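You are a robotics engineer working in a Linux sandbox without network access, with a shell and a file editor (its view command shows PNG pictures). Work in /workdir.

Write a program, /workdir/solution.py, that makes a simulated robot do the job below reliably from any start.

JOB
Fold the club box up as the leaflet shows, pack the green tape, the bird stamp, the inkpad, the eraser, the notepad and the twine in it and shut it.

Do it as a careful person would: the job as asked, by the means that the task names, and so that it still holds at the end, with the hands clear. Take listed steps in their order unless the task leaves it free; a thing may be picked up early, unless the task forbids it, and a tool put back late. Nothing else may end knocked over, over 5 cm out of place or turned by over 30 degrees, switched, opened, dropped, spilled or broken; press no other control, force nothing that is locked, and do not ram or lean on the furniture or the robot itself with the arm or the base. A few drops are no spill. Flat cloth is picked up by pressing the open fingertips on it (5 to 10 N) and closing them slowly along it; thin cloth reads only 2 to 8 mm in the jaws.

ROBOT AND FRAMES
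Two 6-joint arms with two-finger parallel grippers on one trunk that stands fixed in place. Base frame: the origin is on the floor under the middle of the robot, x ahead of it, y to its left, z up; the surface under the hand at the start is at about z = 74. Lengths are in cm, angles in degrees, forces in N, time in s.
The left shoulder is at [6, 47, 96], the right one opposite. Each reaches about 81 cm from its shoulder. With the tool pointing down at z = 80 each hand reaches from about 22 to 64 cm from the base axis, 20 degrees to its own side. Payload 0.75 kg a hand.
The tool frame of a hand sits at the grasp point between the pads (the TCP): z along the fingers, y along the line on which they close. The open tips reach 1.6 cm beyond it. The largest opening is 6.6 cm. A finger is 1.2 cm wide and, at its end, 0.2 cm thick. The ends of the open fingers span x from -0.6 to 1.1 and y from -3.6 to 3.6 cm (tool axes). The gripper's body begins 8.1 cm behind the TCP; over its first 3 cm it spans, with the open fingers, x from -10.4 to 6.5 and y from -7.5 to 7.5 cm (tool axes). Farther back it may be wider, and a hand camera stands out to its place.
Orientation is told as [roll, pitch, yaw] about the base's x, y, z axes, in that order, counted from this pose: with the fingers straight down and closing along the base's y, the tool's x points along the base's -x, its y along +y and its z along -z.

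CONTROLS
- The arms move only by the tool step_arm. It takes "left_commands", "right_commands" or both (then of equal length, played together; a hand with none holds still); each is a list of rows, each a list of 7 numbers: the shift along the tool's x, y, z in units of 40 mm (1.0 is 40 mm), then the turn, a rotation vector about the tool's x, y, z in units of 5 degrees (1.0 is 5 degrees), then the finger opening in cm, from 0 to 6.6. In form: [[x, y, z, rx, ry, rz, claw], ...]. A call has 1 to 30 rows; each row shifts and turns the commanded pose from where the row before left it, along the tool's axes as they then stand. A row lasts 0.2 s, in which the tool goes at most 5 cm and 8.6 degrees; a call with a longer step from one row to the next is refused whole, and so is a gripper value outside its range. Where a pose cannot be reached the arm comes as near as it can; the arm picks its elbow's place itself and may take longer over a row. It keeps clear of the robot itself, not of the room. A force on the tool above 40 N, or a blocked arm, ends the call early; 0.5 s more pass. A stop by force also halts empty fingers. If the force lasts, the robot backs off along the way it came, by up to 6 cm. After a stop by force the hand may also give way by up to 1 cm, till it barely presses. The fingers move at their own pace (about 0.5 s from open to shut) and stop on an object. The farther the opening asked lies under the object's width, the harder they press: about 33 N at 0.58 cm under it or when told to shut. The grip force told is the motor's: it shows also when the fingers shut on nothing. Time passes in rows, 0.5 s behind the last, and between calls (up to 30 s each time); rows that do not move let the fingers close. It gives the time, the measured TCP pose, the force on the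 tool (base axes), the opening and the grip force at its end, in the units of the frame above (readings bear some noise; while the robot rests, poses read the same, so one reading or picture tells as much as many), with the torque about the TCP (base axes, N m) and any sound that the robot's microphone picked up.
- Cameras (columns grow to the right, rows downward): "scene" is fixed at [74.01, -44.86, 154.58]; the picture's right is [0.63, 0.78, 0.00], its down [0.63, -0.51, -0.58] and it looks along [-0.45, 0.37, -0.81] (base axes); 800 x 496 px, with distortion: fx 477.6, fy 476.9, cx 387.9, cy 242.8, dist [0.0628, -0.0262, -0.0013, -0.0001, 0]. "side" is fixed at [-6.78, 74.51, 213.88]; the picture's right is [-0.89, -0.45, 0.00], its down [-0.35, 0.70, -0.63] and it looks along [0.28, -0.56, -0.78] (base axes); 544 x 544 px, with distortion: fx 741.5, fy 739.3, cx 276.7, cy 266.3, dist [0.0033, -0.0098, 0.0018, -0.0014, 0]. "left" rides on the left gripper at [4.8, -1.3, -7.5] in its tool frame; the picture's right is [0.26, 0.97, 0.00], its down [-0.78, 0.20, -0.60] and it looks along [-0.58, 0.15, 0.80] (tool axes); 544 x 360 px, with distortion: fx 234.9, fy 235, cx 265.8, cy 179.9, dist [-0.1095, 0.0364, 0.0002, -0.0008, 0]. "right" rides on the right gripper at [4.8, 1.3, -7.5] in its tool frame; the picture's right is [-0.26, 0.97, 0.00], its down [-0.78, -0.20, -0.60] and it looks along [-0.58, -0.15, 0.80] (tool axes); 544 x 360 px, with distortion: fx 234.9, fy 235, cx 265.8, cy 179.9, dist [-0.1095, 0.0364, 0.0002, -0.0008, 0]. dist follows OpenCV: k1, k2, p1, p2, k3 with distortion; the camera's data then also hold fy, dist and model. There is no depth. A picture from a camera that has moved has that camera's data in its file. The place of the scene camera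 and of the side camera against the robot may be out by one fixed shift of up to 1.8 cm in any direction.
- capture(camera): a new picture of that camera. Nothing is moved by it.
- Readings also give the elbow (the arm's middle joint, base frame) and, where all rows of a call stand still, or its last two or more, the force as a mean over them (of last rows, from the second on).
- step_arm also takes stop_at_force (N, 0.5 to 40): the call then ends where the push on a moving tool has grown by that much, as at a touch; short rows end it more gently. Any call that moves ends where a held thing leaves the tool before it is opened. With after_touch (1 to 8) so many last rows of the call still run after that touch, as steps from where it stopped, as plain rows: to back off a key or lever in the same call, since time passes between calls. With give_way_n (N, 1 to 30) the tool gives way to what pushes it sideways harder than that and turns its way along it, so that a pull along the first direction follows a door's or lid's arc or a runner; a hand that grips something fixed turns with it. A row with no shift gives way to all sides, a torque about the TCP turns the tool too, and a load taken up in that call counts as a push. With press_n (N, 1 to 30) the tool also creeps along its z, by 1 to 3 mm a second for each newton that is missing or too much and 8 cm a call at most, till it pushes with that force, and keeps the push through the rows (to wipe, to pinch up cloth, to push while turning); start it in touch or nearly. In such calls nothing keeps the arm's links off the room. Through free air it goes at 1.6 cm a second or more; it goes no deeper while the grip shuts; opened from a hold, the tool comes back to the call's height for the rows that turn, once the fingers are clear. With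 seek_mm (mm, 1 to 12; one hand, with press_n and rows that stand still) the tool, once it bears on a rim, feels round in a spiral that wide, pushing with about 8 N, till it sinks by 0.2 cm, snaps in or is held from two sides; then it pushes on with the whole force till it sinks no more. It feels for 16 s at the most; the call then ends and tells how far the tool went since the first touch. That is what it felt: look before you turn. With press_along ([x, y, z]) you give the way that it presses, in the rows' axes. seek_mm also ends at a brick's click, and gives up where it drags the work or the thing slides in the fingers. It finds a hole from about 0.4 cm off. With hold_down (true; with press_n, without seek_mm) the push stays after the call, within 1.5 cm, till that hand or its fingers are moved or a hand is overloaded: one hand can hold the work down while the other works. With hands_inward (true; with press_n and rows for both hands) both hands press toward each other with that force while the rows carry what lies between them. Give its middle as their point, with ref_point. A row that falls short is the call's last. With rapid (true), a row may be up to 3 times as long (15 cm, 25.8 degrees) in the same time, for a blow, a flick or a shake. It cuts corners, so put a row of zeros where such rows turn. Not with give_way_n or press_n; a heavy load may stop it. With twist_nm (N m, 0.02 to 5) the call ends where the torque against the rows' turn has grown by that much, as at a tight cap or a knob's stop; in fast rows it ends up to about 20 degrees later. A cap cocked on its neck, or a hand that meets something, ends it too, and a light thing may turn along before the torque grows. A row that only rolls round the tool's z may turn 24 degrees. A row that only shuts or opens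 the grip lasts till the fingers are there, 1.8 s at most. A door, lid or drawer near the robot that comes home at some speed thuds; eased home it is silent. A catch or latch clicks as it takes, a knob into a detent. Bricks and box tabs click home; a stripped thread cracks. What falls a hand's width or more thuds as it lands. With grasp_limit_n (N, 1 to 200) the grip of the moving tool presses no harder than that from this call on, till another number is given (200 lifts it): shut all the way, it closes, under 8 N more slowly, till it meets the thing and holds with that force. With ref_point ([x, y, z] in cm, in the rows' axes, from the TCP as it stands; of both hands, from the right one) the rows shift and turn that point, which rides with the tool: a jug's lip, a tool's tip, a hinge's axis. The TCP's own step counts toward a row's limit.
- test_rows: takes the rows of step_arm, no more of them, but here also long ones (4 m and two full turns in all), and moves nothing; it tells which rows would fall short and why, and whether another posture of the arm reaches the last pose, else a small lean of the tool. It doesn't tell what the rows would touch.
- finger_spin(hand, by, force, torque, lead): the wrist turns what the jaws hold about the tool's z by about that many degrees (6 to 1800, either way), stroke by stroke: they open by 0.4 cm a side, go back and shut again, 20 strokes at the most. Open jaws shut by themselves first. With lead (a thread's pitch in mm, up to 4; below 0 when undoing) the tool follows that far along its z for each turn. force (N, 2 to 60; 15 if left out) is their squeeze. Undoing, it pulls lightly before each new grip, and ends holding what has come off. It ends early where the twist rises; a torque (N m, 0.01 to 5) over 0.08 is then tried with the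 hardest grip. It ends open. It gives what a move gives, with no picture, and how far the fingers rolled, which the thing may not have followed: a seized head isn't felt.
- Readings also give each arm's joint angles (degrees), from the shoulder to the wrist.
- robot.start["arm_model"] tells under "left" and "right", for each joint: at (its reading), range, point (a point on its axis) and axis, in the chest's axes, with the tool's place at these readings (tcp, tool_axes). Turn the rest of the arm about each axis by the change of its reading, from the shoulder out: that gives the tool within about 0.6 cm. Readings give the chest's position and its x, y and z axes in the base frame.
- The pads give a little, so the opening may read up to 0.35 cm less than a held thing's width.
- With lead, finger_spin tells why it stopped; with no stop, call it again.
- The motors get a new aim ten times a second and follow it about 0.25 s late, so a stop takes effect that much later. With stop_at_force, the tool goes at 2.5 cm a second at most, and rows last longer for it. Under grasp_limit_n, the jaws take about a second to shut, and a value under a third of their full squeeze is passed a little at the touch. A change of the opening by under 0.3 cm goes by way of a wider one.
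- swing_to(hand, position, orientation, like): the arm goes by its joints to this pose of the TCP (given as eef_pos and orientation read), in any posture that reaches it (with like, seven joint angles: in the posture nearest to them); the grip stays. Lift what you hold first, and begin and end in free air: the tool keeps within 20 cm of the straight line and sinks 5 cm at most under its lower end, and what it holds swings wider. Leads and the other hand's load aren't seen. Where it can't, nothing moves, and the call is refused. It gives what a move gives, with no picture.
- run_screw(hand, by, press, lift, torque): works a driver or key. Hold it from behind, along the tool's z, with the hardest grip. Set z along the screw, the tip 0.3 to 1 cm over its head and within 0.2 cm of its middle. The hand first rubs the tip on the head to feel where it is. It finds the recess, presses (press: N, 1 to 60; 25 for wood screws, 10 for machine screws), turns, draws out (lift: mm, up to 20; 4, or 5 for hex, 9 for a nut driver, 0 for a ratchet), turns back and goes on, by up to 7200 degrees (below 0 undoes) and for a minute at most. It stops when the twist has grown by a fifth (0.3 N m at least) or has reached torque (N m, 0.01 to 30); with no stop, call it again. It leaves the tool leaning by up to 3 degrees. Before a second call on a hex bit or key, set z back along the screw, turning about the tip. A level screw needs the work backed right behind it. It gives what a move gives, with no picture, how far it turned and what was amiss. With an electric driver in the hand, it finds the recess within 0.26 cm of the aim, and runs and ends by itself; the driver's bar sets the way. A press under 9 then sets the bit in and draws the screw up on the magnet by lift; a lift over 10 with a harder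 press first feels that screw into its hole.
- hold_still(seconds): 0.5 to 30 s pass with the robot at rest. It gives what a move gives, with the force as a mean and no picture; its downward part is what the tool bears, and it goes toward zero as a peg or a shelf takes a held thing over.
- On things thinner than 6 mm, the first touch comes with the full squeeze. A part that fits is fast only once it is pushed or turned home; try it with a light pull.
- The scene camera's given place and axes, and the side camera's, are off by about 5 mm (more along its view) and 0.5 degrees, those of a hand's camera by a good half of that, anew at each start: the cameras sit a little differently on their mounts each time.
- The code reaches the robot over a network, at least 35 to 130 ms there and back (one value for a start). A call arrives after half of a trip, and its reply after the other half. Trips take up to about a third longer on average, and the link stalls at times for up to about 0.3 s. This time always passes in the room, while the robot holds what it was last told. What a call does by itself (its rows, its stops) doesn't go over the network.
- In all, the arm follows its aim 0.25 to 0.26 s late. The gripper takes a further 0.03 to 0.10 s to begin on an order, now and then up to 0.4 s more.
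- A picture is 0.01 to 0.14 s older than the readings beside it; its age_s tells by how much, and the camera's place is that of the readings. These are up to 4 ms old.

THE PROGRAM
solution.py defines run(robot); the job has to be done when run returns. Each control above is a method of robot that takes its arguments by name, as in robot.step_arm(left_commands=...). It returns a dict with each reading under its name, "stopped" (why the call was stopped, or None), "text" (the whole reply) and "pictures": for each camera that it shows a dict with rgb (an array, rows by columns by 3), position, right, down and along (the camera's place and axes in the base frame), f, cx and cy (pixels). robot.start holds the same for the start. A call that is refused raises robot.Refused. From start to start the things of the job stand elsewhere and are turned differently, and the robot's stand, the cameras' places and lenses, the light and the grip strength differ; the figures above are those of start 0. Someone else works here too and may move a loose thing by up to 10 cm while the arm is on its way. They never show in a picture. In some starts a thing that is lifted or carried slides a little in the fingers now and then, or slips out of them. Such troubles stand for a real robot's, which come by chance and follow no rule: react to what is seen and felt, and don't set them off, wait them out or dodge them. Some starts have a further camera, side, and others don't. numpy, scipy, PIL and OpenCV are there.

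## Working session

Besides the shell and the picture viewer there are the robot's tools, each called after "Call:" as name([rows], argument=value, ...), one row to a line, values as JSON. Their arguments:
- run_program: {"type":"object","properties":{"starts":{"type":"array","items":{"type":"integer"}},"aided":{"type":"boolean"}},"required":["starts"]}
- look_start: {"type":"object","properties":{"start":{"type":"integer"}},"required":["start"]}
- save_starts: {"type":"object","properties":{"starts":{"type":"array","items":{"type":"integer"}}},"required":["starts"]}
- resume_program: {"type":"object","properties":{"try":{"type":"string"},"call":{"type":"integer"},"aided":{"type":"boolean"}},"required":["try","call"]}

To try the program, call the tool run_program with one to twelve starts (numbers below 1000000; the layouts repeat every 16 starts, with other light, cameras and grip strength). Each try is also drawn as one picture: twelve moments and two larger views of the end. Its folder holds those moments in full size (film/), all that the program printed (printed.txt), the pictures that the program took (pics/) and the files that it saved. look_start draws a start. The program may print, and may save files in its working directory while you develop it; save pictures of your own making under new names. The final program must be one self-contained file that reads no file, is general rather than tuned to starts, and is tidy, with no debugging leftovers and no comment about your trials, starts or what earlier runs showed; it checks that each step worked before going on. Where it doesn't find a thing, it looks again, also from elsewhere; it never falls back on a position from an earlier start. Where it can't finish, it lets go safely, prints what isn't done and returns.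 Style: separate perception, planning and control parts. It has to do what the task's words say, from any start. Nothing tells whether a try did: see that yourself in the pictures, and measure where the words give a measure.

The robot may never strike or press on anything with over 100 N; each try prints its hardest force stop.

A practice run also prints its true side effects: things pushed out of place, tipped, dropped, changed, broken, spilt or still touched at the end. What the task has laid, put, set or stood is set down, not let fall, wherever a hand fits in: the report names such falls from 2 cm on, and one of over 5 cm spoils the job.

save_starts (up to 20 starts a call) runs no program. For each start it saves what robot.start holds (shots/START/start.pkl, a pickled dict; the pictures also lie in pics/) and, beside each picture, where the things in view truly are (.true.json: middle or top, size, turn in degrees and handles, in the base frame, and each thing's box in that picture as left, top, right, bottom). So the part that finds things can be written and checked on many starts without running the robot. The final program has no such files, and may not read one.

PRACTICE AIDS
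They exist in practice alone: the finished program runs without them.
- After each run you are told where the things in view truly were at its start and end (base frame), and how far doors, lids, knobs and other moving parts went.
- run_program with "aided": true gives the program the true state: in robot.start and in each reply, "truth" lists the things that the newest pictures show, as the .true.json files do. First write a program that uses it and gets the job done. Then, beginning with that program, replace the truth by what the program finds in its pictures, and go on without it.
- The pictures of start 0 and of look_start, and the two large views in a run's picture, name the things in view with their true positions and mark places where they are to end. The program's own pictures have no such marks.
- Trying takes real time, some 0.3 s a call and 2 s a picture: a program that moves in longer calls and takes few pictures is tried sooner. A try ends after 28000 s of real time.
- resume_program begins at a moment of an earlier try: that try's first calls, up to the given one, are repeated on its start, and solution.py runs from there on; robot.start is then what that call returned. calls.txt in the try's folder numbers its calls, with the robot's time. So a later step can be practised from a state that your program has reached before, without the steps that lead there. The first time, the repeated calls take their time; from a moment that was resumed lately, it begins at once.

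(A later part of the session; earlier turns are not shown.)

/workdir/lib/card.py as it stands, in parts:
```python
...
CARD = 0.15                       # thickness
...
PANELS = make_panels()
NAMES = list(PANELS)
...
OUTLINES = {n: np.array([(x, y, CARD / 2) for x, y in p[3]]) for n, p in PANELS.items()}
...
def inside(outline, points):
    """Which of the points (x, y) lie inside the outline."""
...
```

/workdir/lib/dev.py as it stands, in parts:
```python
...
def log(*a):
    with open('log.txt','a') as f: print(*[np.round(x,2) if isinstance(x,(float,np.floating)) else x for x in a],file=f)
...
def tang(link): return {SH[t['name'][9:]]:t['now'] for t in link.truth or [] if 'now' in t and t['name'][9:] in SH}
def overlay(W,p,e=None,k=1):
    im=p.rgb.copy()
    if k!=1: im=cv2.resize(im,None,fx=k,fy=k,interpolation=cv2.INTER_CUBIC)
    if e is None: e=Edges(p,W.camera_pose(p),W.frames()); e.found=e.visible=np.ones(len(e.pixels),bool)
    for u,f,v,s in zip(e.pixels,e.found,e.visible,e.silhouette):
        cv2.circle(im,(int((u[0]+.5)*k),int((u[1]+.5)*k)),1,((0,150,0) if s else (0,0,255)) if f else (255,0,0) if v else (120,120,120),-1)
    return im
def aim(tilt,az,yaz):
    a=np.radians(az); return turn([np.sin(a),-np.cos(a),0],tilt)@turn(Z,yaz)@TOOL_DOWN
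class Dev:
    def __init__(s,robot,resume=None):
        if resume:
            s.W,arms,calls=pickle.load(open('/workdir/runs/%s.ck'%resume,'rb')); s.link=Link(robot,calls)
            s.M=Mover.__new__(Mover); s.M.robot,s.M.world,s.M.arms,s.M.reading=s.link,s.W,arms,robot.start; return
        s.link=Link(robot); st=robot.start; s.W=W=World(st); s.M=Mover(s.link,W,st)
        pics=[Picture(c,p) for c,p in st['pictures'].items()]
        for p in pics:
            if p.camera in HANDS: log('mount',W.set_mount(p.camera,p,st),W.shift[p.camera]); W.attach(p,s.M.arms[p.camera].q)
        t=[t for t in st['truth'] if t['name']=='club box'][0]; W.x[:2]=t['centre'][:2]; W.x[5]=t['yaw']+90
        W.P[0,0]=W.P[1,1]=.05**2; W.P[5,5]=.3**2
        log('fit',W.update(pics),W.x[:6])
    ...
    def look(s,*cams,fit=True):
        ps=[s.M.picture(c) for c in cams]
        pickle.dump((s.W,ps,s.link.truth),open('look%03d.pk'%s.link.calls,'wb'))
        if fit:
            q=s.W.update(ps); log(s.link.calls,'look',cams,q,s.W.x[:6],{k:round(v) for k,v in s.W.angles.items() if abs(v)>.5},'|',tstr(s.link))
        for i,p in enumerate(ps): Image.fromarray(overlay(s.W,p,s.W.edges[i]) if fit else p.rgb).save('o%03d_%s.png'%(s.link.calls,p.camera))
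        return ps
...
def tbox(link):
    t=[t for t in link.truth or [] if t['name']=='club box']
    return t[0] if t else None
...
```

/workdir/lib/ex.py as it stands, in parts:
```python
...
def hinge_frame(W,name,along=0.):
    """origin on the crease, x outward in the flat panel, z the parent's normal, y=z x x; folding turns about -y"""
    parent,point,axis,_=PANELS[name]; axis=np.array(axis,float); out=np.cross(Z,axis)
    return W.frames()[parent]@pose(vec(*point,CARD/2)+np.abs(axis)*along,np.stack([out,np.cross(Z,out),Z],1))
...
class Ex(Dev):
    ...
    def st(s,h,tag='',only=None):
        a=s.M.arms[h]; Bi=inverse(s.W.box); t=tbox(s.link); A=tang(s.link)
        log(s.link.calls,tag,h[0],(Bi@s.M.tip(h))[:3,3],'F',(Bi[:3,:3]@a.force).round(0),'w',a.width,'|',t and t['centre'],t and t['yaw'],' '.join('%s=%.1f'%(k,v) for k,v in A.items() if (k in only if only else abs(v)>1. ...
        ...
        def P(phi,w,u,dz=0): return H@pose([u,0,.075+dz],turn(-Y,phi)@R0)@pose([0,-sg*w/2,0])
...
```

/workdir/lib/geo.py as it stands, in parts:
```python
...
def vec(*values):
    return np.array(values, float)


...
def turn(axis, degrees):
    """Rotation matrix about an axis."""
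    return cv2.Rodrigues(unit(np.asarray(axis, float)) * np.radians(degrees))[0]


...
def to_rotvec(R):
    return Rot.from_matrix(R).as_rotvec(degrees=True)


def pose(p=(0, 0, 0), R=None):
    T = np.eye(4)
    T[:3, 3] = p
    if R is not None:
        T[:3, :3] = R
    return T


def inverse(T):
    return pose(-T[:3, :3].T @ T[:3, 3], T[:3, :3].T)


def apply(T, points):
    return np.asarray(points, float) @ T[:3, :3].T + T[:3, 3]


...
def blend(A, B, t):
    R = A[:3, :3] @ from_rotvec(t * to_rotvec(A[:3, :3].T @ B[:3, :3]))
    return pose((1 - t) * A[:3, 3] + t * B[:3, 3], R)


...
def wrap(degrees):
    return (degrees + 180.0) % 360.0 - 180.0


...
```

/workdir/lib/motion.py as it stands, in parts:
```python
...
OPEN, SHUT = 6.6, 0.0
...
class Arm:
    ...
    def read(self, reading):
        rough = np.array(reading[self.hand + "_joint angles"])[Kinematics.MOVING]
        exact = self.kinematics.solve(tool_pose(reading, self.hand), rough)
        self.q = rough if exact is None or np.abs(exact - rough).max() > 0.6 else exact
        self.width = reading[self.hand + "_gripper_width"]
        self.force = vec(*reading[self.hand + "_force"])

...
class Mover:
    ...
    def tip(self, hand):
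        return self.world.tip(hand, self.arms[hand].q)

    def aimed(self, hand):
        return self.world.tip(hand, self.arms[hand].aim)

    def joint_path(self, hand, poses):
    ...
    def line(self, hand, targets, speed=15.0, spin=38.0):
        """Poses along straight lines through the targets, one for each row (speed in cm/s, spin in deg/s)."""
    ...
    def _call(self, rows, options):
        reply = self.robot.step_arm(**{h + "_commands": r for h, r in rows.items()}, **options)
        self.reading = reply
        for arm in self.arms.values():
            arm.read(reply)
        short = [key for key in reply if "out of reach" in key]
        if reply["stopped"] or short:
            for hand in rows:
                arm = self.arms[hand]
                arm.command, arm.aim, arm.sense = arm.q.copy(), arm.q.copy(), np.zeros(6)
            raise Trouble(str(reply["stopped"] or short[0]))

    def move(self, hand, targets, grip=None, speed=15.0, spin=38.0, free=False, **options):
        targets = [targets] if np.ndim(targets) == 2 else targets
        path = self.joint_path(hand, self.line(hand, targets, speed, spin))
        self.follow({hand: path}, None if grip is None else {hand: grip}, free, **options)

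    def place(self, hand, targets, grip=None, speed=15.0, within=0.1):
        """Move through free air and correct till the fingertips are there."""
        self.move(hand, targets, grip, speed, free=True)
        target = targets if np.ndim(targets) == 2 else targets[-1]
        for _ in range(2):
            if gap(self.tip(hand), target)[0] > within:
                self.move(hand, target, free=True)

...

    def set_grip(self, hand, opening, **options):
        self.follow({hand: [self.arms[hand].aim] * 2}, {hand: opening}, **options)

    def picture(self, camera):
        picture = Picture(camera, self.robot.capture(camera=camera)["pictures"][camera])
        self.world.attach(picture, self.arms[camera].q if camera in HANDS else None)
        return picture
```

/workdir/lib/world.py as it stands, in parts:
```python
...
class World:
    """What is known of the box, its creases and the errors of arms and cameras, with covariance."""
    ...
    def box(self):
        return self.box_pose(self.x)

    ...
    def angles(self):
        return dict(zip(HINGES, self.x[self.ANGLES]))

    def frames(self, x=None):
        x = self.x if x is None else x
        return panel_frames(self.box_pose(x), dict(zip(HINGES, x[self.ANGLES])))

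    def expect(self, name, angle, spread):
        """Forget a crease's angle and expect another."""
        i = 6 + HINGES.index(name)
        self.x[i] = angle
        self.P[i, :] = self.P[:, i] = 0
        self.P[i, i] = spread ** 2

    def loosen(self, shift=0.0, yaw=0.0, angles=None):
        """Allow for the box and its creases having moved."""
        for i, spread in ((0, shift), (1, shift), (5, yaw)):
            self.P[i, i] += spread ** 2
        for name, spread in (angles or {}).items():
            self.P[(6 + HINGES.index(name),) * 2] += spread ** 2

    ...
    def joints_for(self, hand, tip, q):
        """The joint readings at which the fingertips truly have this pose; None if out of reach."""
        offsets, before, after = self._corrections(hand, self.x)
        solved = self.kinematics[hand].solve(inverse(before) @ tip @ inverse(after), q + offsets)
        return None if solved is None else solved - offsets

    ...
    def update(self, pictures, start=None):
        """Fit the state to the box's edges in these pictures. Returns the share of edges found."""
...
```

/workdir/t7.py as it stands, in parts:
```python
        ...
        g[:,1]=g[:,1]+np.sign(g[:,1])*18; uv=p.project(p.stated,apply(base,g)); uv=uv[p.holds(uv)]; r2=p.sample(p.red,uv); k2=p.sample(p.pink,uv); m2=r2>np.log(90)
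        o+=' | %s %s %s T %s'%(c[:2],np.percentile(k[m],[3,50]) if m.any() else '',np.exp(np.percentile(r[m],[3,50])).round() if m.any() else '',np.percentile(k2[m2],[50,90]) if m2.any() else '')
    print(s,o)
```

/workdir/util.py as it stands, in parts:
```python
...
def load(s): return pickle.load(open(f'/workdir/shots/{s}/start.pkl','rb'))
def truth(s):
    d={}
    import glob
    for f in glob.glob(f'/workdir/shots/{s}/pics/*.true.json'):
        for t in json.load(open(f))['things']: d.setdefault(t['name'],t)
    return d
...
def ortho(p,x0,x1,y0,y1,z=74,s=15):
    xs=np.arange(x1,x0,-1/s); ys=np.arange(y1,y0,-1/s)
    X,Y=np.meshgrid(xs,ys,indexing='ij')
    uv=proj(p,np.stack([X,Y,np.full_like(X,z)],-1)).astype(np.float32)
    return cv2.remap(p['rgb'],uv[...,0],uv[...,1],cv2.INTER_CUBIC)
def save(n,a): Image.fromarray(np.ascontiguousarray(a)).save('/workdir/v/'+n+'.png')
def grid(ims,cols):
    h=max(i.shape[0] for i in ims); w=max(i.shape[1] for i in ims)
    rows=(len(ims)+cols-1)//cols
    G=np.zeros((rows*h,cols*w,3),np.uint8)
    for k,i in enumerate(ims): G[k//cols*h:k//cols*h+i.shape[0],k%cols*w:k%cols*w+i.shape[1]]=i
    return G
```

```bash
cd /workdir; cat runs/014*/log.txt | cut -c1-200
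```

```text
30 lifted r [-0.08  9.32  0.53] F [3. 0. 4.] w 1.98 | [38.8, -11.2, 74.1] -84.0 side+=0.9
32 rest r [-0.03 10.88  5.28] F [-9. -9.  0.] w 6.59 | [38.7, -12.4, 74.1] -84.0 side+=0.9
38 lifted r [ -0.05 -10.26   1.11] F [-7. -8. 24.] w 5.98 | [38.7, -12.4, 74.1] -84.0 side-=26.3
40 rest r [  0.01 -10.7    5.16] F [ 7.  4. -3.] w 6.59 | [38.7, -12.3, 74.1] -84.0 side-=6.8
47 pin l [-0.02  0.86  0.31] F [ 2. -4. 16.] w 6.59 | [38.8, -12.7, 74.1] -83.0 side-=6.8
CK a 47
50 under r [ -0.02 -12.35   1.18] F [-4. -2.  3.] w 2.95 | [38.8, -12.7, 74.1] -83.0 side-=6.8
51 45 r [ -0.04 -11.27   3.64] F [-1. -3. -7.] w 3.02 | [38.8, -12.7, 74.1] -83.0 side-=40.7
52   back r [  0.01 -12.11   1.39] F [-5. -0.  4.] w 2.95 | [38.8, -12.7, 74.1] -83.0 side-=17.5
53 70 r [ 0.02 -9.85  4.6 ] F [-0. -5. -7.] w 3.02 | [38.8, -12.7, 74.1] -83.0 side-=64.5
54   back r [  0.06 -11.85   2.44] F [-5. -0.  3.] w 2.95 | [38.8, -12.7, 74.1] -83.0 side-=30.4
55 90 r [ 0.09 -8.48  4.92] F [-5. -5.  3.] w 2.99 | [38.8, -12.7, 74.1] -83.0 side-=85.4
56   back r [ -0.09 -11.19   3.61] F [-0.  1.  3.] w 2.95 | [38.8, -12.7, 74.1] -83.0 side-=41.5
57   15s r [ -0.09 -11.19   3.61] F [-0.  1.  3.] w 2.95 | [38.8, -12.6, 74.1] -83.0 side-=41.5
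58 110 r [ 0.14 -7.    4.84] F [-6. -5.  6.] w 2.95 | [38.8, -12.6, 74.1] -83.0 side-=106.7
59   back r [ -0.17 -10.16   4.36] F [-1. -0.  2.] w 2.95 | [38.8, -12.6, 74.1] -83.0 side-=58.5
60 125 r [ 0.11 -6.06  4.36] F [-6. -4.  4.] w 2.95 | [38.8, -12.6, 74.1] -83.0 side-=122.8
61   back r [-0.06 -9.3   4.75] F [-0.  1.  2.] w 2.99 | [38.8, -12.6, 74.1] -83.0 side-=72.6
62 140 r [ 0.16 -5.38  3.81] F [-7. -6.  7.] w 2.95 | [38.8, -12.6, 74.1] -83.0 side-=135.8
63   back r [ 0.13 -8.3   5.03] F [ 6.  2. -7.] w 2.99 | [38.8, -12.6, 74.1] -83.0 side-=87.4
64   15s r [ 0.13 -8.3   5.03] F [ 6.  2. -7.] w 2.99 | [38.8, -12.6, 74.1] -83.0 side-=86.6
CK b 65
```

```bash
cd /workdir; cat > solution.py <<'EOF'
import sys; sys.path[:0]=['/workdir/lib']
from ex import *
@guard
def run(robot):
    d=Ex(robot,'014_start0/b'); M=d.M; B=d.B; W=d.W
    H=hinge_frame(W,'side-'); R=aim(45,90,0); w=2.
    def F(r,a): return pose(apply(H,[r*np.cos(np.radians(a)),0,r*np.sin(np.radians(a))]),W.box[:3,:3]@R)@pose([0,w/2,0])
    s=lambda t:d.st('right',t,['side-'])
    def arc(a,b): M.move('right',[F(3.9,a) for a in np.linspace(a,b,int(abs(a-b)/9)+2)[1:]],speed=4)
    s('start'); M.place('right',F(4,50),w)
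    for goal,hold in((140,0),(140,20),(140,0),(155,0),(168,0),(174,0),(176,10)):
        arc(50,goal); s((goal,hold))
        if hold: d.link.hold_still(seconds=hold); s('  held')
        arc(goal,50); s('  back'); d.link.hold_still(seconds=3); s('  3s')
    d.link.hold_still(seconds=30); s('  30s');d.link.hold_still(seconds=30); s('  60s')
EOF
```

```text
(no output)
```

Call:
resume_program(try="014_start0", call=65, aided=true)

```text
start 0: the program ran to its end; ended at 308 s after 26 calls; force stops 0; side effects: club box is still touched; picture: runs/015_start0/film.png
truly, at the start (base frame, cm): club box middle [39.0, -12.1, 74.1], turned -84.0 degrees; green tape middle [31.0, 9.5, 74.9], turned -33.0 degrees; club box inside top [39.2, -12.0, 74.3], turned -84.0 degrees; bird stamp middle [36.7, -41.3, 75.0], turned 105.0 degrees; inkpad middle [48.3, -32.4, 74.9], turned 150.0 degrees; eraser middle [43.7, 7.7, 74.8], turned 138.0 degrees; notepad middle [51.2, 19.7, 74.8], turned -13.0 degrees; twine middle [48.1, -43.7, 75.0], turned -168.0 degrees; club box left side middle [37.8, -0.7, 74.1], turned to 0.0 degrees (shut 90.0, open 0.0); club box left front ear middle [29.7, -1.6, 74.1], turned to -0.0 degrees (shut 90.0, open 0.0); club box right front ear middle [32.1, -24.2, 74.1], turned to -0.0 degrees (shut 90.0, open 0.0); club box right side middle [40.2, -23.4, 74.1], turned to 0.0 degrees (shut 90.0, open 0.0); club box left back ear middle [45.6, 0.1, 74.1], turned to 0.0 degrees (shut 90.0, open 0.0); club box right back ear middle [48.0, -22.6, 74.1], turned to 0.0 degrees (shut 90.0, open 0.0); club box front wall middle [31.1, -12.9, 74.1], turned to -0.0 degrees (shut 90.0, open 0.0); club box left lid wing middle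 [53.4, -0.2, 74.1], turned to 0.0 degrees (shut 90.0, open 0.0)
truly, at the end (base frame, cm): club box middle [39.0, -12.3, 74.1], turned -82.0 degrees; green tape middle [31.0, 9.5, 74.9], turned -33.0 degrees; club box inside top [39.2, -12.3, 74.3], turned -82.0 degrees; bird stamp middle [36.7, -41.3, 75.0], turned 105.0 degrees; inkpad middle [48.3, -32.4, 74.9], turned 150.0 degrees; eraser middle [43.7, 7.7, 74.8], turned 138.0 degrees; notepad middle [51.2, 19.7, 74.8], turned -13.0 degrees; twine middle [48.1, -43.7, 75.0], turned -168.0 degrees; club box right side middle [40.2, -21.1, 76.4], turned to 96.4 degrees (shut 90.0, open 0.0); club box right front ear middle [33.2, -24.1, 76.6], turned to -45.0 degrees (shut 90.0, open 0.0); club box front wall middle [31.2, -13.3, 74.2], turned to 0.0 degrees (shut 90.0, open 0.0); club box right back ear middle [47.5, -21.9, 76.6], turned to -45.1 degrees (shut 90.0, open 0.0); club box back wall middle [46.9, -11.2, 74.2], turned to 0.1 degrees (shut 90.0, open 0.0); club box left side middle [37.5, -1.0, 74.2], turned to 0.7 degrees (shut 90.0, open 0.0); club box wall top middle [28.6, -13.7, 74.2], turned to -0.0 degrees (shut 90.0, open 0.0); club box left front ear middle [29.4, -2.1, 74.2], turned to -0.0 degrees (shut 90.0, open 0.0)
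truly, parts that move: club box left side turns from 90 (shut) to 0 (open) degrees: 0 at the start, 0 to 0.9 on the way, 0.7 at the end; club box left front ear turns from 90 (shut) to 0 (open) degrees: -0 at the start, -0 to -0 on the way, -0 at the end; club box right front ear turns from 90 (shut) to 0 (open) degrees: -0 at the start, -78.9 to 0.1 on the way, -45 at the end; club box right side turns from 90 (shut) to 0 (open) degrees: 0 at the start, 0 to 161.4 on the way, 96.4 at the end; club box left back ear turns from 90 (shut) to 0 (open) degrees: 0 at the start, 0 to 0.1 on the way, 0.1 at the end; club box right back ear turns from 90 (shut) to 0 (open) degrees: 0 at the start, -78.9 to 0.1 on the way, -45.1 at the end; club box front wall turns from 90 (shut) to 0 (open) degrees: -0 at the start, -0 to 0.2 on the way, 0 at the end; club box left lid wing turns from 90 (shut) to 0 (open) degrees: 0 at the start, 0 to 0.2 on the way, 0.2 at the end
```

```bash
cd /workdir; cat runs/015*/log.txt | cut -c1-200
```

```text
65 start r [  0.01 -13.35   7.24] F [ 6.  1. -5.] w 2.95 | [38.8, -12.6, 74.1] -83.0 side-=69.6
67 (140, 0) r [ 0.14 -5.72  3.43] F [-6. -6.  8.] w 1.94 | [38.8, -12.6, 74.1] -83.0 side-=136.2
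68   back r [ -0.04 -10.97   3.77] F [1. 0. 2.] w 1.98 | [38.8, -12.6, 74.1] -83.0 side-=73.2
69   3s r [ -0.04 -10.97   3.77] F [1. 0. 2.] w 1.98 | [38.8, -12.6, 74.1] -83.0 side-=73.2
70 (140, 20) r [ 0.13 -5.71  3.44] F [-7. -5.  8.] w 1.94 | [38.7, -12.6, 74.1] -83.0 side-=135.9
71   held r [ 0.13 -5.71  3.44] F [-7. -5.  8.] w 1.94 | [38.8, -12.5, 74.1] -83.0 side-=139.1
72   back r [ -0.07 -10.98   3.68] F [-0.  1.  2.] w 1.98 | [38.8, -12.5, 74.1] -83.0 side-=82.8
73   3s r [ -0.07 -10.98   3.68] F [-0.  1.  2.] w 1.98 | [38.8, -12.5, 74.1] -83.0 side-=82.8
74 (140, 0) r [ 0.14 -5.74  3.39] F [-7. -6.  8.] w 1.94 | [38.8, -12.5, 74.1] -83.0 side-=135.6
75   back r [ -0.05 -10.97   3.7 ] F [0. 1. 2.] w 1.98 | [38.8, -12.5, 74.1] -83.0 side-=82.8
76   3s r [ -0.05 -10.97   3.7 ] F [0. 1. 2.] w 1.98 | [38.8, -12.5, 74.1] -83.0 side-=82.8
77 (155, 0) r [ 0.13 -5.33  3.06] F [-16. -14.  19.] w 1.91 | [38.8, -12.5, 74.1] -83.0 side-=143.5
78   back r [  0.06 -11.01   3.74] F [1. 1. 3.] w 1.98 | [38.8, -12.5, 74.1] -83.0 side-=84.1
79   3s r [  0.06 -11.01   3.74] F [1. 1. 3.] w 1.98 | [38.8, -12.5, 74.1] -83.0 side-=84.1
80 (168, 0) r [ 0.24 -5.08  2.68] F [-17. -17.  26.] w 1.87 | [38.8, -12.4, 74.1] -83.0 side-=149.8
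81   back r [  0.01 -10.99   3.73] F [1. 1. 2.] w 1.98 | [38.9, -12.4, 74.1] -83.0 side-=86.8
82   3s r [  0.01 -10.99   3.73] F [1. 1. 2.] w 1.98 | [38.9, -12.4, 74.1] -83.0 side-=86.8
83 (174, 0) r [ 0.11 -4.79  2.05] F [-16. -13.  23.] w 1.87 | [38.9, -12.4, 74.1] -83.0 side-=160.9
84   back r [ -0.04 -10.93   3.68] F [2. 1. 2.] w 1.98 | [38.9, -12.4, 74.1] -83.0 side-=90.4
85   3s r [ -0.04 -10.93   3.68] F [2. 1. 2.] w 1.98 | [38.9, -12.4, 74.1] -83.0 side-=90.4
86 (176, 10) r [ 0.1  -4.85  1.98] F [-19. -15.  27.] w 1.84 | [38.9, -12.3, 74.1] -83.0 side-=161.4
87   held r [ 0.1  -4.85  1.98] F [-19. -15.  27.] w 1.84 | [39.0, -12.2, 74.1] -82.0 side-=161.4
88   back r [ -0.12 -11.01   3.56] F [1. 0. 3.] w 1.98 | [39.0, -12.2, 74.1] -82.0 side-=96.4
89   3s r [ -0.12 -11.01   3.56] F [1. 0. 3.] w 1.98 | [39.0, -12.2, 74.1] -82.0 side-=96.4
90   30s r [ -0.12 -11.01   3.56] F [1. 0. 3.] w 1.98 | [39.0, -12.3, 74.1] -82.0 side-=96.4
91   60s r [ -0.12 -11.01   3.56] F [1. 0. 3.] w 1.98 | [39.0, -12.3, 74.1] -82.0 side-=96.4
```

```bash
cd /workdir; cat > t10.py <<'EOF'
from util import *
import sys; sys.path[:0]=['lib']
from card import *
ims=[]
for s in range(16):
    t=truth(s); st=load(s); b=t['club box']; p=st['pictures'].get('side') or st['pictures']['scene']
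    k=4.2; im=ortho(p,10,80,-60,45,s=k).copy()
    f=lambda P:np.int32(np.c_[(45-P[:,1])*k,(80-P[:,0])*k])
    T=pose([*b['centre'][:2],74],turn(Z,b['yaw']+90))
    for n in NAMES: cv2.polylines(im,[f(apply(T,OUTLINES[n]))],True,(120,0,60))
    for n,v in t.items():
        if 'club' not in n: cv2.circle(im,tuple(f(np.array([v['centre']]))[0].tolist()),11,(0,0,255),1)
    for x in(20,40,60): cv2.line(im,*map(tuple,f(np.array([[x,45],[x,-60]])).tolist()),(0,255,255))
    for y in(-40,-20,0,20): cv2.line(im,*map(tuple,f(np.array([[10,y],[80,y]])).tolist()),(0,255,255))
    cv2.putText(im,'%d %s (%.0f,%.0f) %d'%(s,'side' in st['pictures'],*b['centre'][:2],b['yaw']+90),(3,14),0,.5,(255,0,0),2); ims.append(im)
save('a',grid(ims,4))
EOF
python3 t10.py
```

```text
(no output)
```

View /workdir/v/a.png

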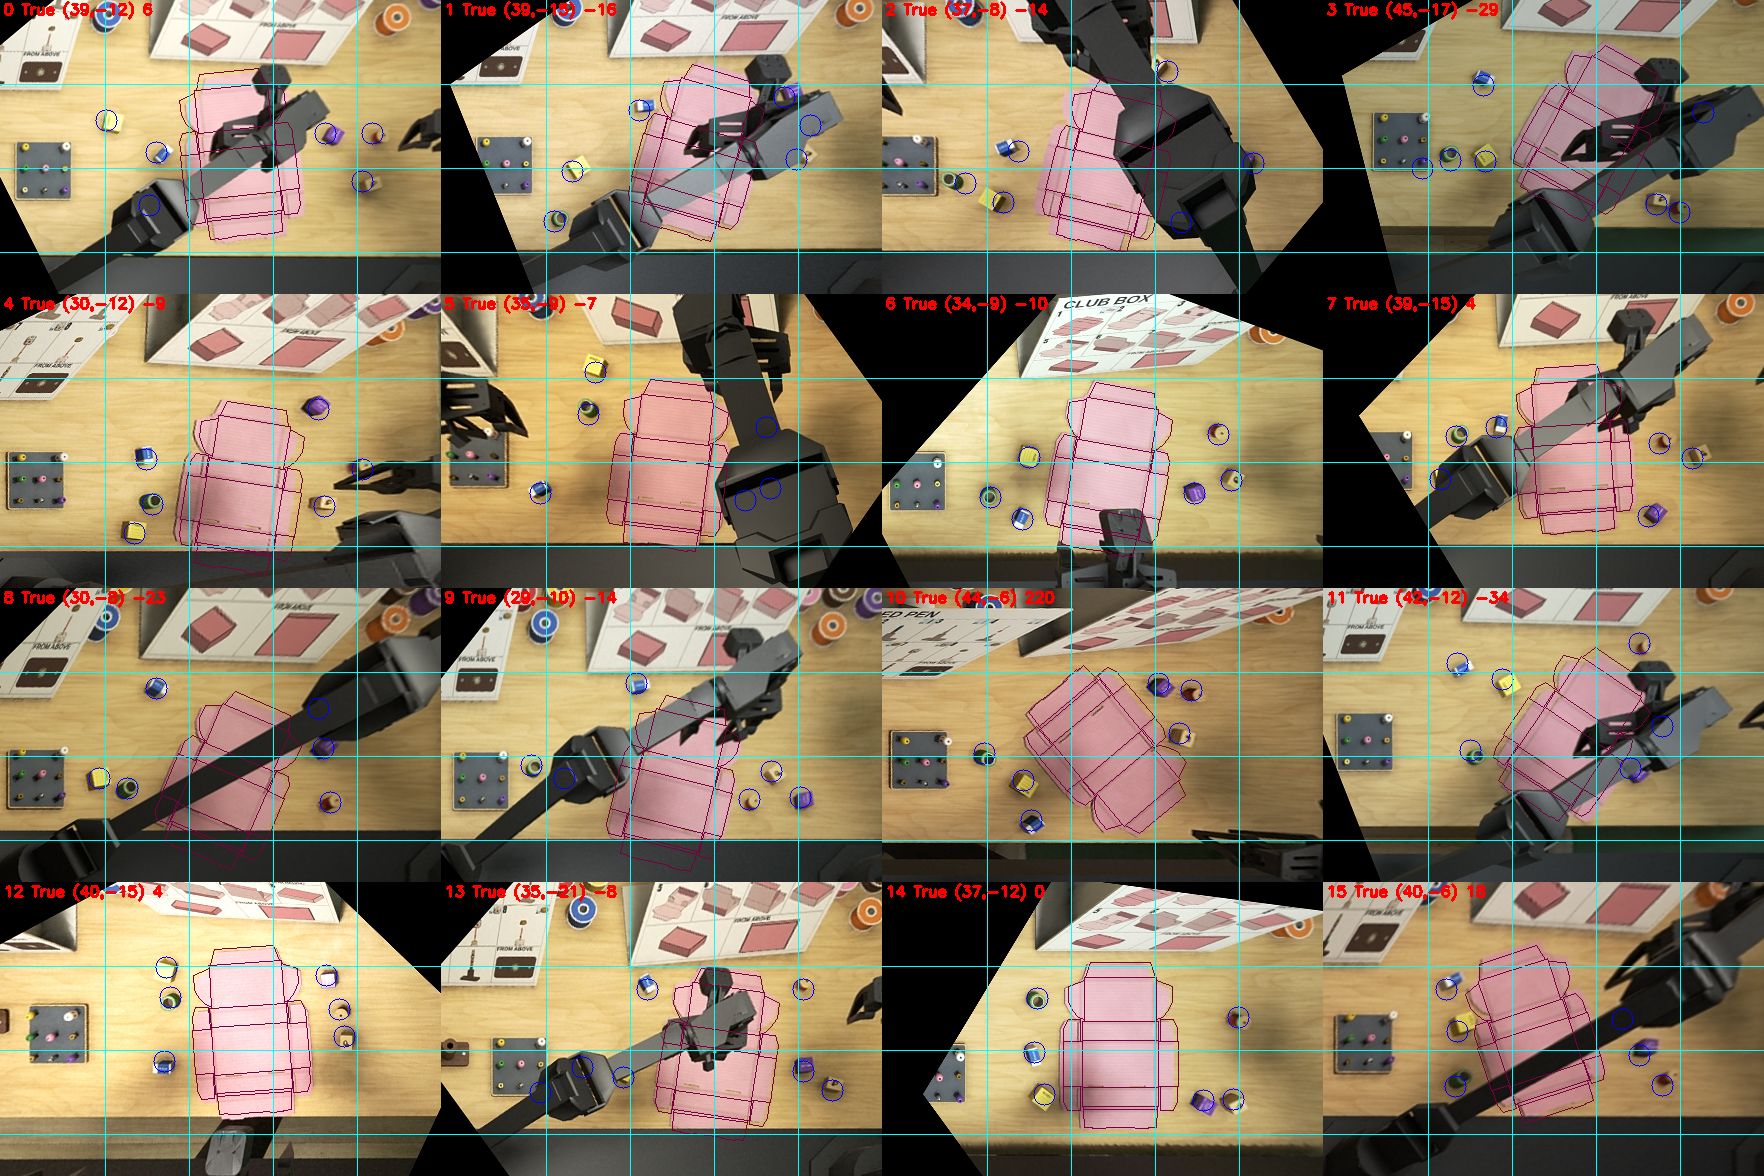

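```bash
cd /workdir; cat > lib/shape.py <<'EOF'
from card import *

# ---------------------------------------------------------------------------------------------
# The gripper's shape, in the tip frame (origin between the fingertips, z along the fingers)
# ---------------------------------------------------------------------------------------------
FINGER_LENGTH = 7.0
BODY = [((-3.1, -7.5, -12.6), (2.9, 7.5, -9.6)), ((2.9, -3.0, -11.1), (5.9, 3.0, -9.0)),
        ((-11.2, -2.7, -15.6), (-3.1, 2.7, -11.1)), ((-3.5, -3.3, -23.0), (3.0, 3.3, -12.6))]


def block_points(low, high, step):
    axes = [np.linspace(a, b, int((b - a) / step) + 2) for a, b in zip(low, high)]
    points = np.stack(np.meshgrid(*axes), -1).reshape(-1, 3)
    return points[((points == low) | (points == high)).any(1)]


def finger_surface(step):
    """Points on the finger on the +y side when the jaws are shut."""
    rows = []
    for back in np.arange(0, FINGER_LENGTH, step):
        low, high = vec(-0.47 - 0.356 * back, 0.097 * back), vec(0.48 + 0.203 * back, min(0.28 + 0.426 * back, 2.7))
        rows.append(np.c_[block_points_2d(low, high, step * (1 + 0.4 * back)), ])
        rows[-1] = np.c_[rows[-1], np.full(len(rows[-1]), -back)]
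    return np.vstack(rows)


def block_points_2d(low, high, step):
    axes = [np.linspace(a, b, int((b - a) / step) + 2) for a, b in zip(low, high)]
    points = np.stack(np.meshgrid(*axes), -1).reshape(-1, 2)
    return points[((points == low) | (points == high)).any(1)]


FINGER = finger_surface(0.1)
CARRIAGE = block_points((-2.9, 0.3, -9.6), (2.3, 2.7, -FINGER_LENGTH), 0.8)
BODY_POINTS = np.vstack([block_points(low, high, 0.9) for low, high in BODY])


def finger_points(opening, side, points=FINGER):
    return (points + [0, opening / 2, 0]) * [1, side, 1]


def hand_points(opening):
    finger = np.vstack([FINGER[::5], CARRIAGE])
    return np.vstack([finger_points(opening, 1, finger), finger_points(opening, -1, finger), BODY_POINTS])


def outline_distance(outline, points):
    """How far points (x, y) lie outside an outline."""
    a = outline[:, :2]
    d = np.roll(a, -1, 0) - a
    offset = points[:, None, :2] - a
    t = np.clip((offset * d).sum(2) / ((d * d).sum(1) + 1e-9), 0, 1)
    return np.linalg.norm(offset - t[..., None] * d, axis=2).min(1) * ~inside(outline, points)


def panel_distance(name, frame, points):
    local = apply(inverse(frame), points)
    return np.hypot(outline_distance(OUTLINES[name], local), np.maximum(np.abs(local[:, 2] - CARD / 2) - CARD / 2, 0))


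def crease_frame(name):
    """A crease in the flat blank: x out along its panel, z up; folding turns x toward z."""
    _, point, axis, _ = PANELS[name]
    out = np.cross(Z, axis)
    return pose(vec(*point, CARD / 2), np.stack([out, np.cross(Z, out), Z], 1))


def pushed_angle(name, points, near):
    """The angle to which points, given in the frame of the parent panel, push a panel from behind."""
    crease = crease_frame(name)
    x, y, z = apply(inverse(crease), points).T
    radius = np.hypot(x, z)
    angle = near + wrap(np.degrees(np.arctan2(z, x) + np.arcsin(np.minimum(CARD / 2 / radius, 1))) - near)
    touching = inside(OUTLINES[name], apply(crease, np.c_[radius, y, 0 * y]))
    return angle[touching].max() if touching.any() else -np.inf
EOF
cat >> lib/dev.py <<'EOF'
from shape import *
from scipy.spatial import cKDTree
def clear(W,hands,skip=()):
    """design check: hands = {name:(tip pose, opening)}"""
    out=[]; P={h:apply(T,hand_points(w)) for h,(T,w) in hands.items()}; F=W.frames()
    for h,p in P.items():
        T=hands[h][0]; wrist=apply(T,[-.6,0,-21.6]); nb=len(BODY_POINTS)
        plat=np.hypot(np.maximum(p[:,0]-17,0),np.maximum(p[:,2]-83.3,0)).min()
        ds={n:panel_distance(n,F[n],p).min() for n in NAMES if n not in skip}
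        out.append('%s reach %.0f plat %.1f low %.2f body %.1f %s'%(h[0],np.linalg.norm(wrist-W.kinematics[h].shoulder),plat,p[:,2].min()-74,p[-nb:,2].min()-74,' '.join('%s:%.1f'%(n,v) for n,v in ds.items() if v<.8)))
    if len(P)==2: out.append('hands %.1f'%cKDTree(P['left']).query(P['right'])[0].min())
    return ' | '.join(out)
EOF
cat > t11.py <<'EOF'
import sys; sys.path[:0]=['lib']
from ex import *
from util import load
W=World(load(5)); W.x[:2]=35,-6; W.x[5]=5
print(len(FINGER),len(hand_points(3)))
for h in HANDS:
    k=W.kinematics[h]; print(h,k.limits.tolist(),k.at)
    for az in(-180,-90,0,90):
        q=W.joints_for(h,W.box@pose([0,5 if h=='left' else -5,3],aim(0,0,az)),k.at); print(az,q)
EOF
python3 t11.py
```

```text
2562 2734
left [[-175.0, 175.0], [-104.0, 70.0], [2.0, 178.0], [-175.0, 175.0], [-105.0, 126.0], [-175.0, 175.0]] [53.69 25.67 68.67  0.05 86.55 53.61]
-180 [  59.82   53.13   57.7    -0.04   69.14 -115.22]
-90 [ 59.53  55.13  53.75  -0.02  71.16 -25.51]
0 [58.71 54.45 55.08  0.04 70.48 63.65]
90 [ 58.99  52.47  59.02   0.02  68.46 153.93]
right [[-175.0, 175.0], [-104.0, 70.0], [2.0, 178.0], [-175.0, 175.0], [-105.0, 126.0], [-175.0, 175.0]] [ 19.73   5.62 100.24  -0.1   74.64  19.58]
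-180 None
-90 [ 50.21  35.64  92.06   0.04  52.26 135.15]
0 [50.2  36.96 89.5   0.04 53.57 45.14]
90 [ 51.26  36.98  89.45  -0.04  53.6  -43.76]
```

```bash
cd /workdir; cat > lib/fold.py <<'EOF'
from motion import *
from shape import *

SIDE = {"left": 1, "right": -1}
TAG = {"left": "+", "right": "-"}
OTHER = {"left": "right", "right": "left"}
SET_SHARE = 0.6                   # the share of a held fold that stays in a crease


def aim(lean, azimuth, yaw):
    """Tool axes: turned by yaw about the vertical, then leant so that they point toward azimuth."""
    a = np.radians(azimuth)
    return turn([np.sin(a), -np.cos(a), 0], lean) @ turn(Z, yaw) @ TOOL_DOWN


def inward(hand, lean, yaw=0.0):
    """Tool axes that lean out to the hand's own side."""
    return aim(lean, -90 * SIDE[hand], yaw)


def by_finger(point, R, opening, side):
    """The pose that puts the tip of the finger on this side of the tool's y at a point."""
    return pose(point, R) @ pose((0, -side * opening / 2, 0))


def polar(radius, degrees):
    return vec(radius * np.cos(np.radians(degrees)), 0, radius * np.sin(np.radians(degrees)))


def steps(first, last, size):
    return np.linspace(first, last, int(np.ceil(abs(last - first) / size)) + 1)


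class Folder:
    """The hand movements that fold the box."""
    WORK_POSE = pose((35.5, -6.0, TABLE), turn(Z, 3))
    REST = {"left": pose((32, 20, TABLE + 14), aim(25, -70, -60)), "right": pose((33, -32, TABLE + 14), aim(20, 70, 55))}

    def __init__(self, world, mover):
        self.world, self.mover = world, mover

    def on_box(self, point, R):
        return self.world.box @ pose(point, R)

    def note(self, *what):
        pass

    def travel(self, hand, target, grip=None, height=7.0):
        """Up, across and down to a pose."""
        start = self.mover.aimed(hand)
        level = max(TABLE + height, min(start[2, 3], target[2, 3]))
        way = [pose((*T[:2, 3], max(level, T[2, 3])), T[:3, :3]) for T in (start, target)]
        self.mover.place(hand, [T for T, end in zip(way, (start, target)) if T[2, 3] > end[2, 3] + 0.2] + [target], grip)

    def rest(self, hand):
        self.mover.arms[hand].push = None
        start = self.mover.aimed(hand)
        lifted = pose((*start[:2, 3], max(start[2, 3], TABLE + 8)), start[:3, :3])
        self.mover.move(hand, lifted, free=True)
        self.mover.move(hand, self.REST[hand], OPEN, free=True)

    def pin(self, hand, point, R, force=16.0, opening=SHUT):
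        """Hold the card down on the table with the fingertips."""
        lowest = apply(pose(R=R), hand_points(opening))[:, 2].min()
        at = self.on_box((*point, CARD - lowest), R)
        self.travel(hand, pose(0.8 * Z) @ at, opening)
        self.mover.move(hand, at, speed=3)
        self.mover.press(hand, -force * Z)

    def slide(self, hand, target, point=(2.0, 0.0)):
        """Slide the box to a pose, by pressing on its floor with both fingertips."""
        start = self.world.box
        change = to_rotvec(target[:3, :3] @ start[:3, :3].T)[2]
        R = start[:3, :3].T @ aim(12, -55 * SIDE[hand], -55 * SIDE[hand] - change / 2)
        self.pin(hand, point, R, 9.0, OPEN)
        held = inverse(start) @ self.mover.aimed(hand)
        self.mover.move(hand, target @ held, speed=5, spin=20)
        moved = self.mover.tip(hand) @ inverse(held)
        self.world.x[:2], self.world.x[5] = moved[:2, 3], self.world.x[5] + change
        self.mover.arms[hand].push = None
        self.mover.move(hand, pose(6 * Z) @ self.mover.aimed(hand), free=True)
        self.world.loosen(0.6, 3.0)

    def pinch_up(self, hand, name, along, width, squeeze=11.0, force=22.0, tilt=16.0):
        """Start a flat flap: one fingertip holds its parent down while the other lifts its edge."""
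        mover, arm = self.mover, self.mover.arms[hand]
        crease = self.world.frames()[PANELS[name][0]] @ crease_frame(name) @ pose((0, along, 0))
        inner = -1 if crease[:3, 0] @ vec(-0.3, 1, 0) > 0 else 1

        def at(degrees, opening, x, lift=0.0):
            R = turn(-Y, degrees) @ turn(Z, 90 * inner) @ TOOL_DOWN
            return crease @ by_finger((x, 0, CARD / 2 + lift), R, opening, inner)
        x = width + 0.35 - OPEN
        self.travel(hand, at(-2.2, OPEN, x, 0.8), OPEN)
        mover.move(hand, at(-2.2, OPEN, x), speed=3)
        mover.press(hand, -force * Z)
        self.note(hand, "pressed")
        mover.follow({hand: [arm.aim] * 5}, {hand: SHUT}, grasp_limit_n=squeeze)
        self.note(hand, "squeezed")
        opening = arm.width
        x = apply(inverse(crease) @ mover.tip(hand), (0, inner * opening / 2, 0))[0]
        mover.move(hand, [at(a, opening - 0.15 * (a / 17) ** 2, x) for a in steps(0, tilt, 2.4)], spin=12)
        mover.wait(1.5)
        self.note(hand, "lifted")
        held = arm.width > opening - 0.5
        arm.push = None
        mover.move(hand, at(tilt, arm.width, x, 0.5))
        mover.move(hand, at(0, OPEN, x, 5), OPEN, free=True, grasp_limit_n=200)
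        return held

    def pushed(self, hand, name):
        """The angle to which the fingers now push a panel, by the arm's readings."""
        arm = self.mover.arms[hand]
        T = inverse(self.world.frames()[PANELS[name][0]]) @ self.mover.tip(hand)
        return max(pushed_angle(name, apply(T, finger_points(arm.width, side)), 100) for side in (1, -1))

    def sweep(self, hand, name, along, width, goal):
        """Slip a finger under a started flap, fold it right over and hold it there."""
        mover, opening, radius = self.mover, 2.4, width - 0.55
        crease = self.world.frames()[PANELS[name][0]] @ crease_frame(name) @ pose((0, along, 0))
        R = self.world.box[:3, :3] @ inward(hand, 45)

        def at(r, degrees):
            return by_finger(apply(crease, polar(r, degrees)), R, opening, SIDE[hand])
        self.travel(hand, at(width + 1.1, 9), opening)
        mover.move(hand, [at(width + 0.7, 1.7), at(radius + 0.1, 2.2)], speed=3)
        self.note(hand, "under")
        mover.move(hand, [at(radius, a) for a in steps(2, goal, 9)[1:]], speed=4)
        more = np.clip(goal - self.pushed(hand, name), 0, 8)
        self.note(hand, "over", self.pushed(hand, name))
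        mover.move(hand, at(radius, goal + more), speed=3)
        mover.wait(5)
        self.note(hand, "held", self.pushed(hand, name))
        mover.move(hand, [at(radius, a) for a in steps(goal, 70, 12)[1:]] + [at(width + 3, 60)], speed=6)
        self.world.expect(name, SET_SHARE * goal, 6)

    def fold_ear(self, hand, end, staple=2.5):
        """Swing an ear in with one finger, then press it toward its side wall between the jaws."""
        s = SIDE[hand]

        def at(u, v, z, lean, opening):
            point = (end * (EAR_X - u), s * (HALF_Y - v), z)
            return self.world.box @ by_finger(point, inward(hand, lean), opening, -s)
        swing = [(-4.2, -0.6, 1.2, 30, 0), (-4.1, 0.8, 1.2, 30, 0), (-3.6, 2.1, 1.2, 30, 0), (-2.9, 3.2, 1.2, 27, 0),
                 (-2.3, 3.8, 1.6, 19, 2.5), (-1.9, 4.1, 1.9, 12, 5), (-1.6, 4.2, 2.0, 10, OPEN)]
        press = [(-0.4, 4.2, 2.0, 10, OPEN), (1.0, 4.1, 2.0, 10, OPEN), (2.2, 3.8, 2.0, 9, 5.8),
                 (3.0, 3.2, 2.0, 8, 4.4), (3.2, staple - 0.15, 2.0, 6, staple)]
        self.travel(hand, at(-4.2, -2.0, 1.2, 30, 0), SHUT)
        self.play(hand, [(at(*key), key[-1]) for key in swing], 4)
        self.note(hand, "swung")
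        self.play(hand, [(at(*key), key[-1]) for key in press], 3)
        self.note(hand, "stapled")
        self.mover.wait(5)
        self.note(hand, "held")
        back = press[-2::-1] + [swing[-1], (-2.6, 4.0, 3.0, 10, OPEN), (-2.8, 3.0, 7.5, 10, OPEN)]
        self.play(hand, [(at(*key), key[-1]) for key in back], 6)
        self.world.expect(("front ear" if end < 0 else "back ear") + TAG[hand], 88, 8)

    def play(self, hand, keys, speed, **options):
        """Move through poses, each with its finger opening."""
        poses, openings, last = [], [], (self.mover.aimed(hand), self.mover.arms[hand].grip)
        for target, opening in keys:
            distance, angle = gap(last[0], target)
            count = int(np.ceil(max(distance / speed, angle / 35, abs(opening - last[1]) / 6, 0.01) / 0.2))
            for t in np.arange(1, count + 1) / count:
                poses.append(blend(last[0], target, t))
                openings.append(last[1] + t * (opening - last[1]))
            last = target, opening
        self.mover.follow({hand: self.mover.joint_path(hand, poses)}, {hand: openings}, **options)

    def pin_floor(self, hand, x=0.0, force=16.0):
        self.pin(hand, (x, 2.2 * SIDE[hand]), inward(hand, 28), force)
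EOF
python3 - <<'EOF'
s=open('/workdir/lib/motion.py').read()
s=s.replace('''    def set_grip(self''','''    def wait(self, seconds):
        self._take(self.robot.hold_still(seconds=seconds))

    def _take(self, reading):
        self.reading = reading
        for arm in self.arms.values():
            arm.read(reading)

    def set_grip(self''').replace('''        self.reading = reply
        for arm in self.arms.values():
            arm.read(reply)
''','''        self._take(reply)
''')
open('/workdir/lib/motion.py','w').write(s)
EOF
cat > lib/ex.py <<'EOF'
"""dev wrapper of the folder: truth logging, dry runs"""
from dev import *
from fold import *
class F(Folder):
    def __init__(s,robot,resume=None):
        s.d=Dev(robot,resume); s.link=s.d.link; s.W=s.world=s.d.W; s.M=s.mover=s.d.M; s.ck=s.d.ck; s.last={}
    def note(s,h,*tag):
        a=s.M.arms[h]; Bi=inverse(s.W.box); t=tbox(s.link); A=tang(s.link)
        ch=' '.join('%s=%.0f'%(k,v) for k,v in A.items() if abs(v-s.last.get(k,0))>1.5); s.last.update({k:v for k,v in A.items() if abs(v-s.last.get(k,0))>1.5})
        log(s.link.calls,*tag,h[0],(Bi@s.M.tip(h))[:3,3],'F',(Bi[:3,:3]@a.force).round().astype(int),'w',a.width,'|',t and '%s %s %s'%(t['centre'],t['yaw']+90,t['tilt'] or ''),ch)
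    def look(s,*cams,shift=.4,yaw=1.5):
        W=s.W; W.loosen(shift,yaw)
        for k,v in tang(s.link).items():
            if abs(v)>1.5 or abs(W.angles[k])>1.5: W.expect(k,v,4)
        ps=[s.M.picture(c) for c in cams]; pickle.dump((W,ps,s.link.truth),open('look%03d.pk'%s.link.calls,'wb'))
        q=W.update(ps); t=tbox(s.link); A=tang(s.link)
        log(s.link.calls,'look',*cams,q,W.x[[0,1,5]],t and (t['centre'][:2],t['yaw']+90),' '.join('%s:%.0f/%.0f'%(k,W.angles[k],v) for k,v in A.items() if abs(v)>1.5))
        for i,p in enumerate(ps): Image.fromarray(overlay(W,p,W.edges[i])).save('o%03d_%s.png'%(s.link.calls,p.camera))
class DryMover(Mover):
    def follow(s,paths,grips=None,free=False,**o):
        for h,path in paths.items():
            a=s.arms[h]; g=list(np.atleast_1d((grips or {}).get(h,a.grip))); g=(g+g[-1:]*len(path))[:len(path)]
            if 'grasp_limit_n' in o and g[-1]==0: g=[6.1]*len(path)
            for i,(q,w) in enumerate(zip(path,g)):
                a.q=a.aim=q; a.width=a.grip=w
                if i%s.every==0 or i==len(path)-1: s.scan(h)
            s.rows+=len(path)+3
    def scan(s,h):
        W=s.world; T=s.tip(h); p=apply(T,hand_points(s.arms[h].width)); o=OTHER[h]; F_=W.frames(); nb=len(BODY_POINTS)
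        v={'reach':60.5-np.linalg.norm(apply(T,[-.6,0,-21.6])-W.kinematics[h].shoulder),'plat':np.hypot(np.maximum(p[:,0]-17,0),np.maximum(p[:,2]-83.3,0)).min(),
           'body':p[-nb:,2].min()-74,'hands':cKDTree(apply(s.tip(o),hand_points(s.arms[o].width))).query(p[::3])[0].min()}
        v.update({n:panel_distance(n,F_[n],p[p[:,2]<95]).min() for n in NAMES if (p[:,2]<95).any()})
        for k,x in v.items(): s.worst[k]=min(x,s.worst.get(k,99))
    def wait(s,t): s.rows+=5*t
class Dry(Folder):
    def __init__(s,box=None,start=5):
        sys.path.append('/workdir'); from util import load
        st=load(start); s.W=s.world=W=World(st); s.M=s.mover=DryMover(None,W,st); s.M.worst={}; s.M.rows=0; s.M.every=2
        B=s.WORK_POSE if box is None else box; W.x[:2]=B[:2,3]; W.x[5]=to_rotvec(B[:3,:3])[2]
    def note(s,h,*tag):
        w=s.M.worst; print('%4.0f'%(s.M.rows/5),h[0],*[round(x,1) if isinstance(x,float) else x for x in tag],'|',' '.join('%s %.1f'%(k,v) for k,v in w.items() if v<{'reach':6,'plat':4,'body':3,'hands':6}.get(k,.5))); s.M.worst={}
    def look(s,*a,**k): pass
    def ck(s,n): pass
    def set(s,**k):
        for n,v in k.items():
            for h in HINGES:
                if h.replace(' ','_').rstrip('+-')==n: s.W.expect(h,v,1)
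EOF
cat > t12.py <<'EOF'
import sys; sys.path[:0]=['lib']
from ex import *
f=Dry()
f.rest('left'); f.pinch_up('right','side-',0,4.53); f.pin_floor('left'); f.note('left','pin'); f.sweep('right','side-',0,4.53,137); f.rest('right'); f.rest('left')
f.pinch_up('left','side+',0,4.53); f.travel('left',f.on_box((0,16,7),inward('left',45))); f.pin_floor('right');f.note('right','pin'); f.sweep('left','side+',0,4.53,137)
old=f.play
def play(h,keys,sp):
    for k in keys: old(h,[k],sp); print('%.0f'%f.pushed(h,name),end=' ')
f.play=play
for e,name in((-1,'front ear+'),(1,'back ear+')): f.fold_ear('left',e); f.note('left','out')
EOF
python3 t12.py
```

```text
   8 r pressed | floor 0.0 side- 0.4
   9 r squeezed | floor 0.0 side- 0.1
  13 r lifted | floor 0.0 side- 0.1
  20 l pin | hands 3.8 floor 0.0
  24 r under | body 2.6 hands 5.2 side- 0.0
  27 r over 138.3 | side- 0.5
  33 r held 138.3 | 
  47 l pressed | floor 0.0 side+ 0.4
  49 l squeezed | floor 0.0 side+ 0.1
  52 l lifted | reach 3.6 floor 0.0 side+ 0.1
  61 r pin | reach 3.7 floor 0.0
  64 l under | body 2.6 side+ 0.0
  67 l over 138.3 | side+ 0.5
  73 l held 138.3 | 
-1 27 53 72 81 280 280   85 l swung | plat 2.1 hands 3.2 side+ 0.3 front ear+ 0.0
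280 274 254 233 211   90 l stapled | hands 1.7 side+ 0.0
  95 l held | 
233 254 274 280 280 72 -inf  103 l out | hands 1.9 side+ 0.4
-1 24 46 65 75 80 280  112 l swung | reach 5.8 hands 2.8 back ear+ 0.0
280 280 260 240 216  118 l stapled | hands 1.7 side+ 0.0
 123 l held | 
240 260 280 280 280 69 -inf  130 l out | reach 5.4 hands 1.9 side+ 0.4
```

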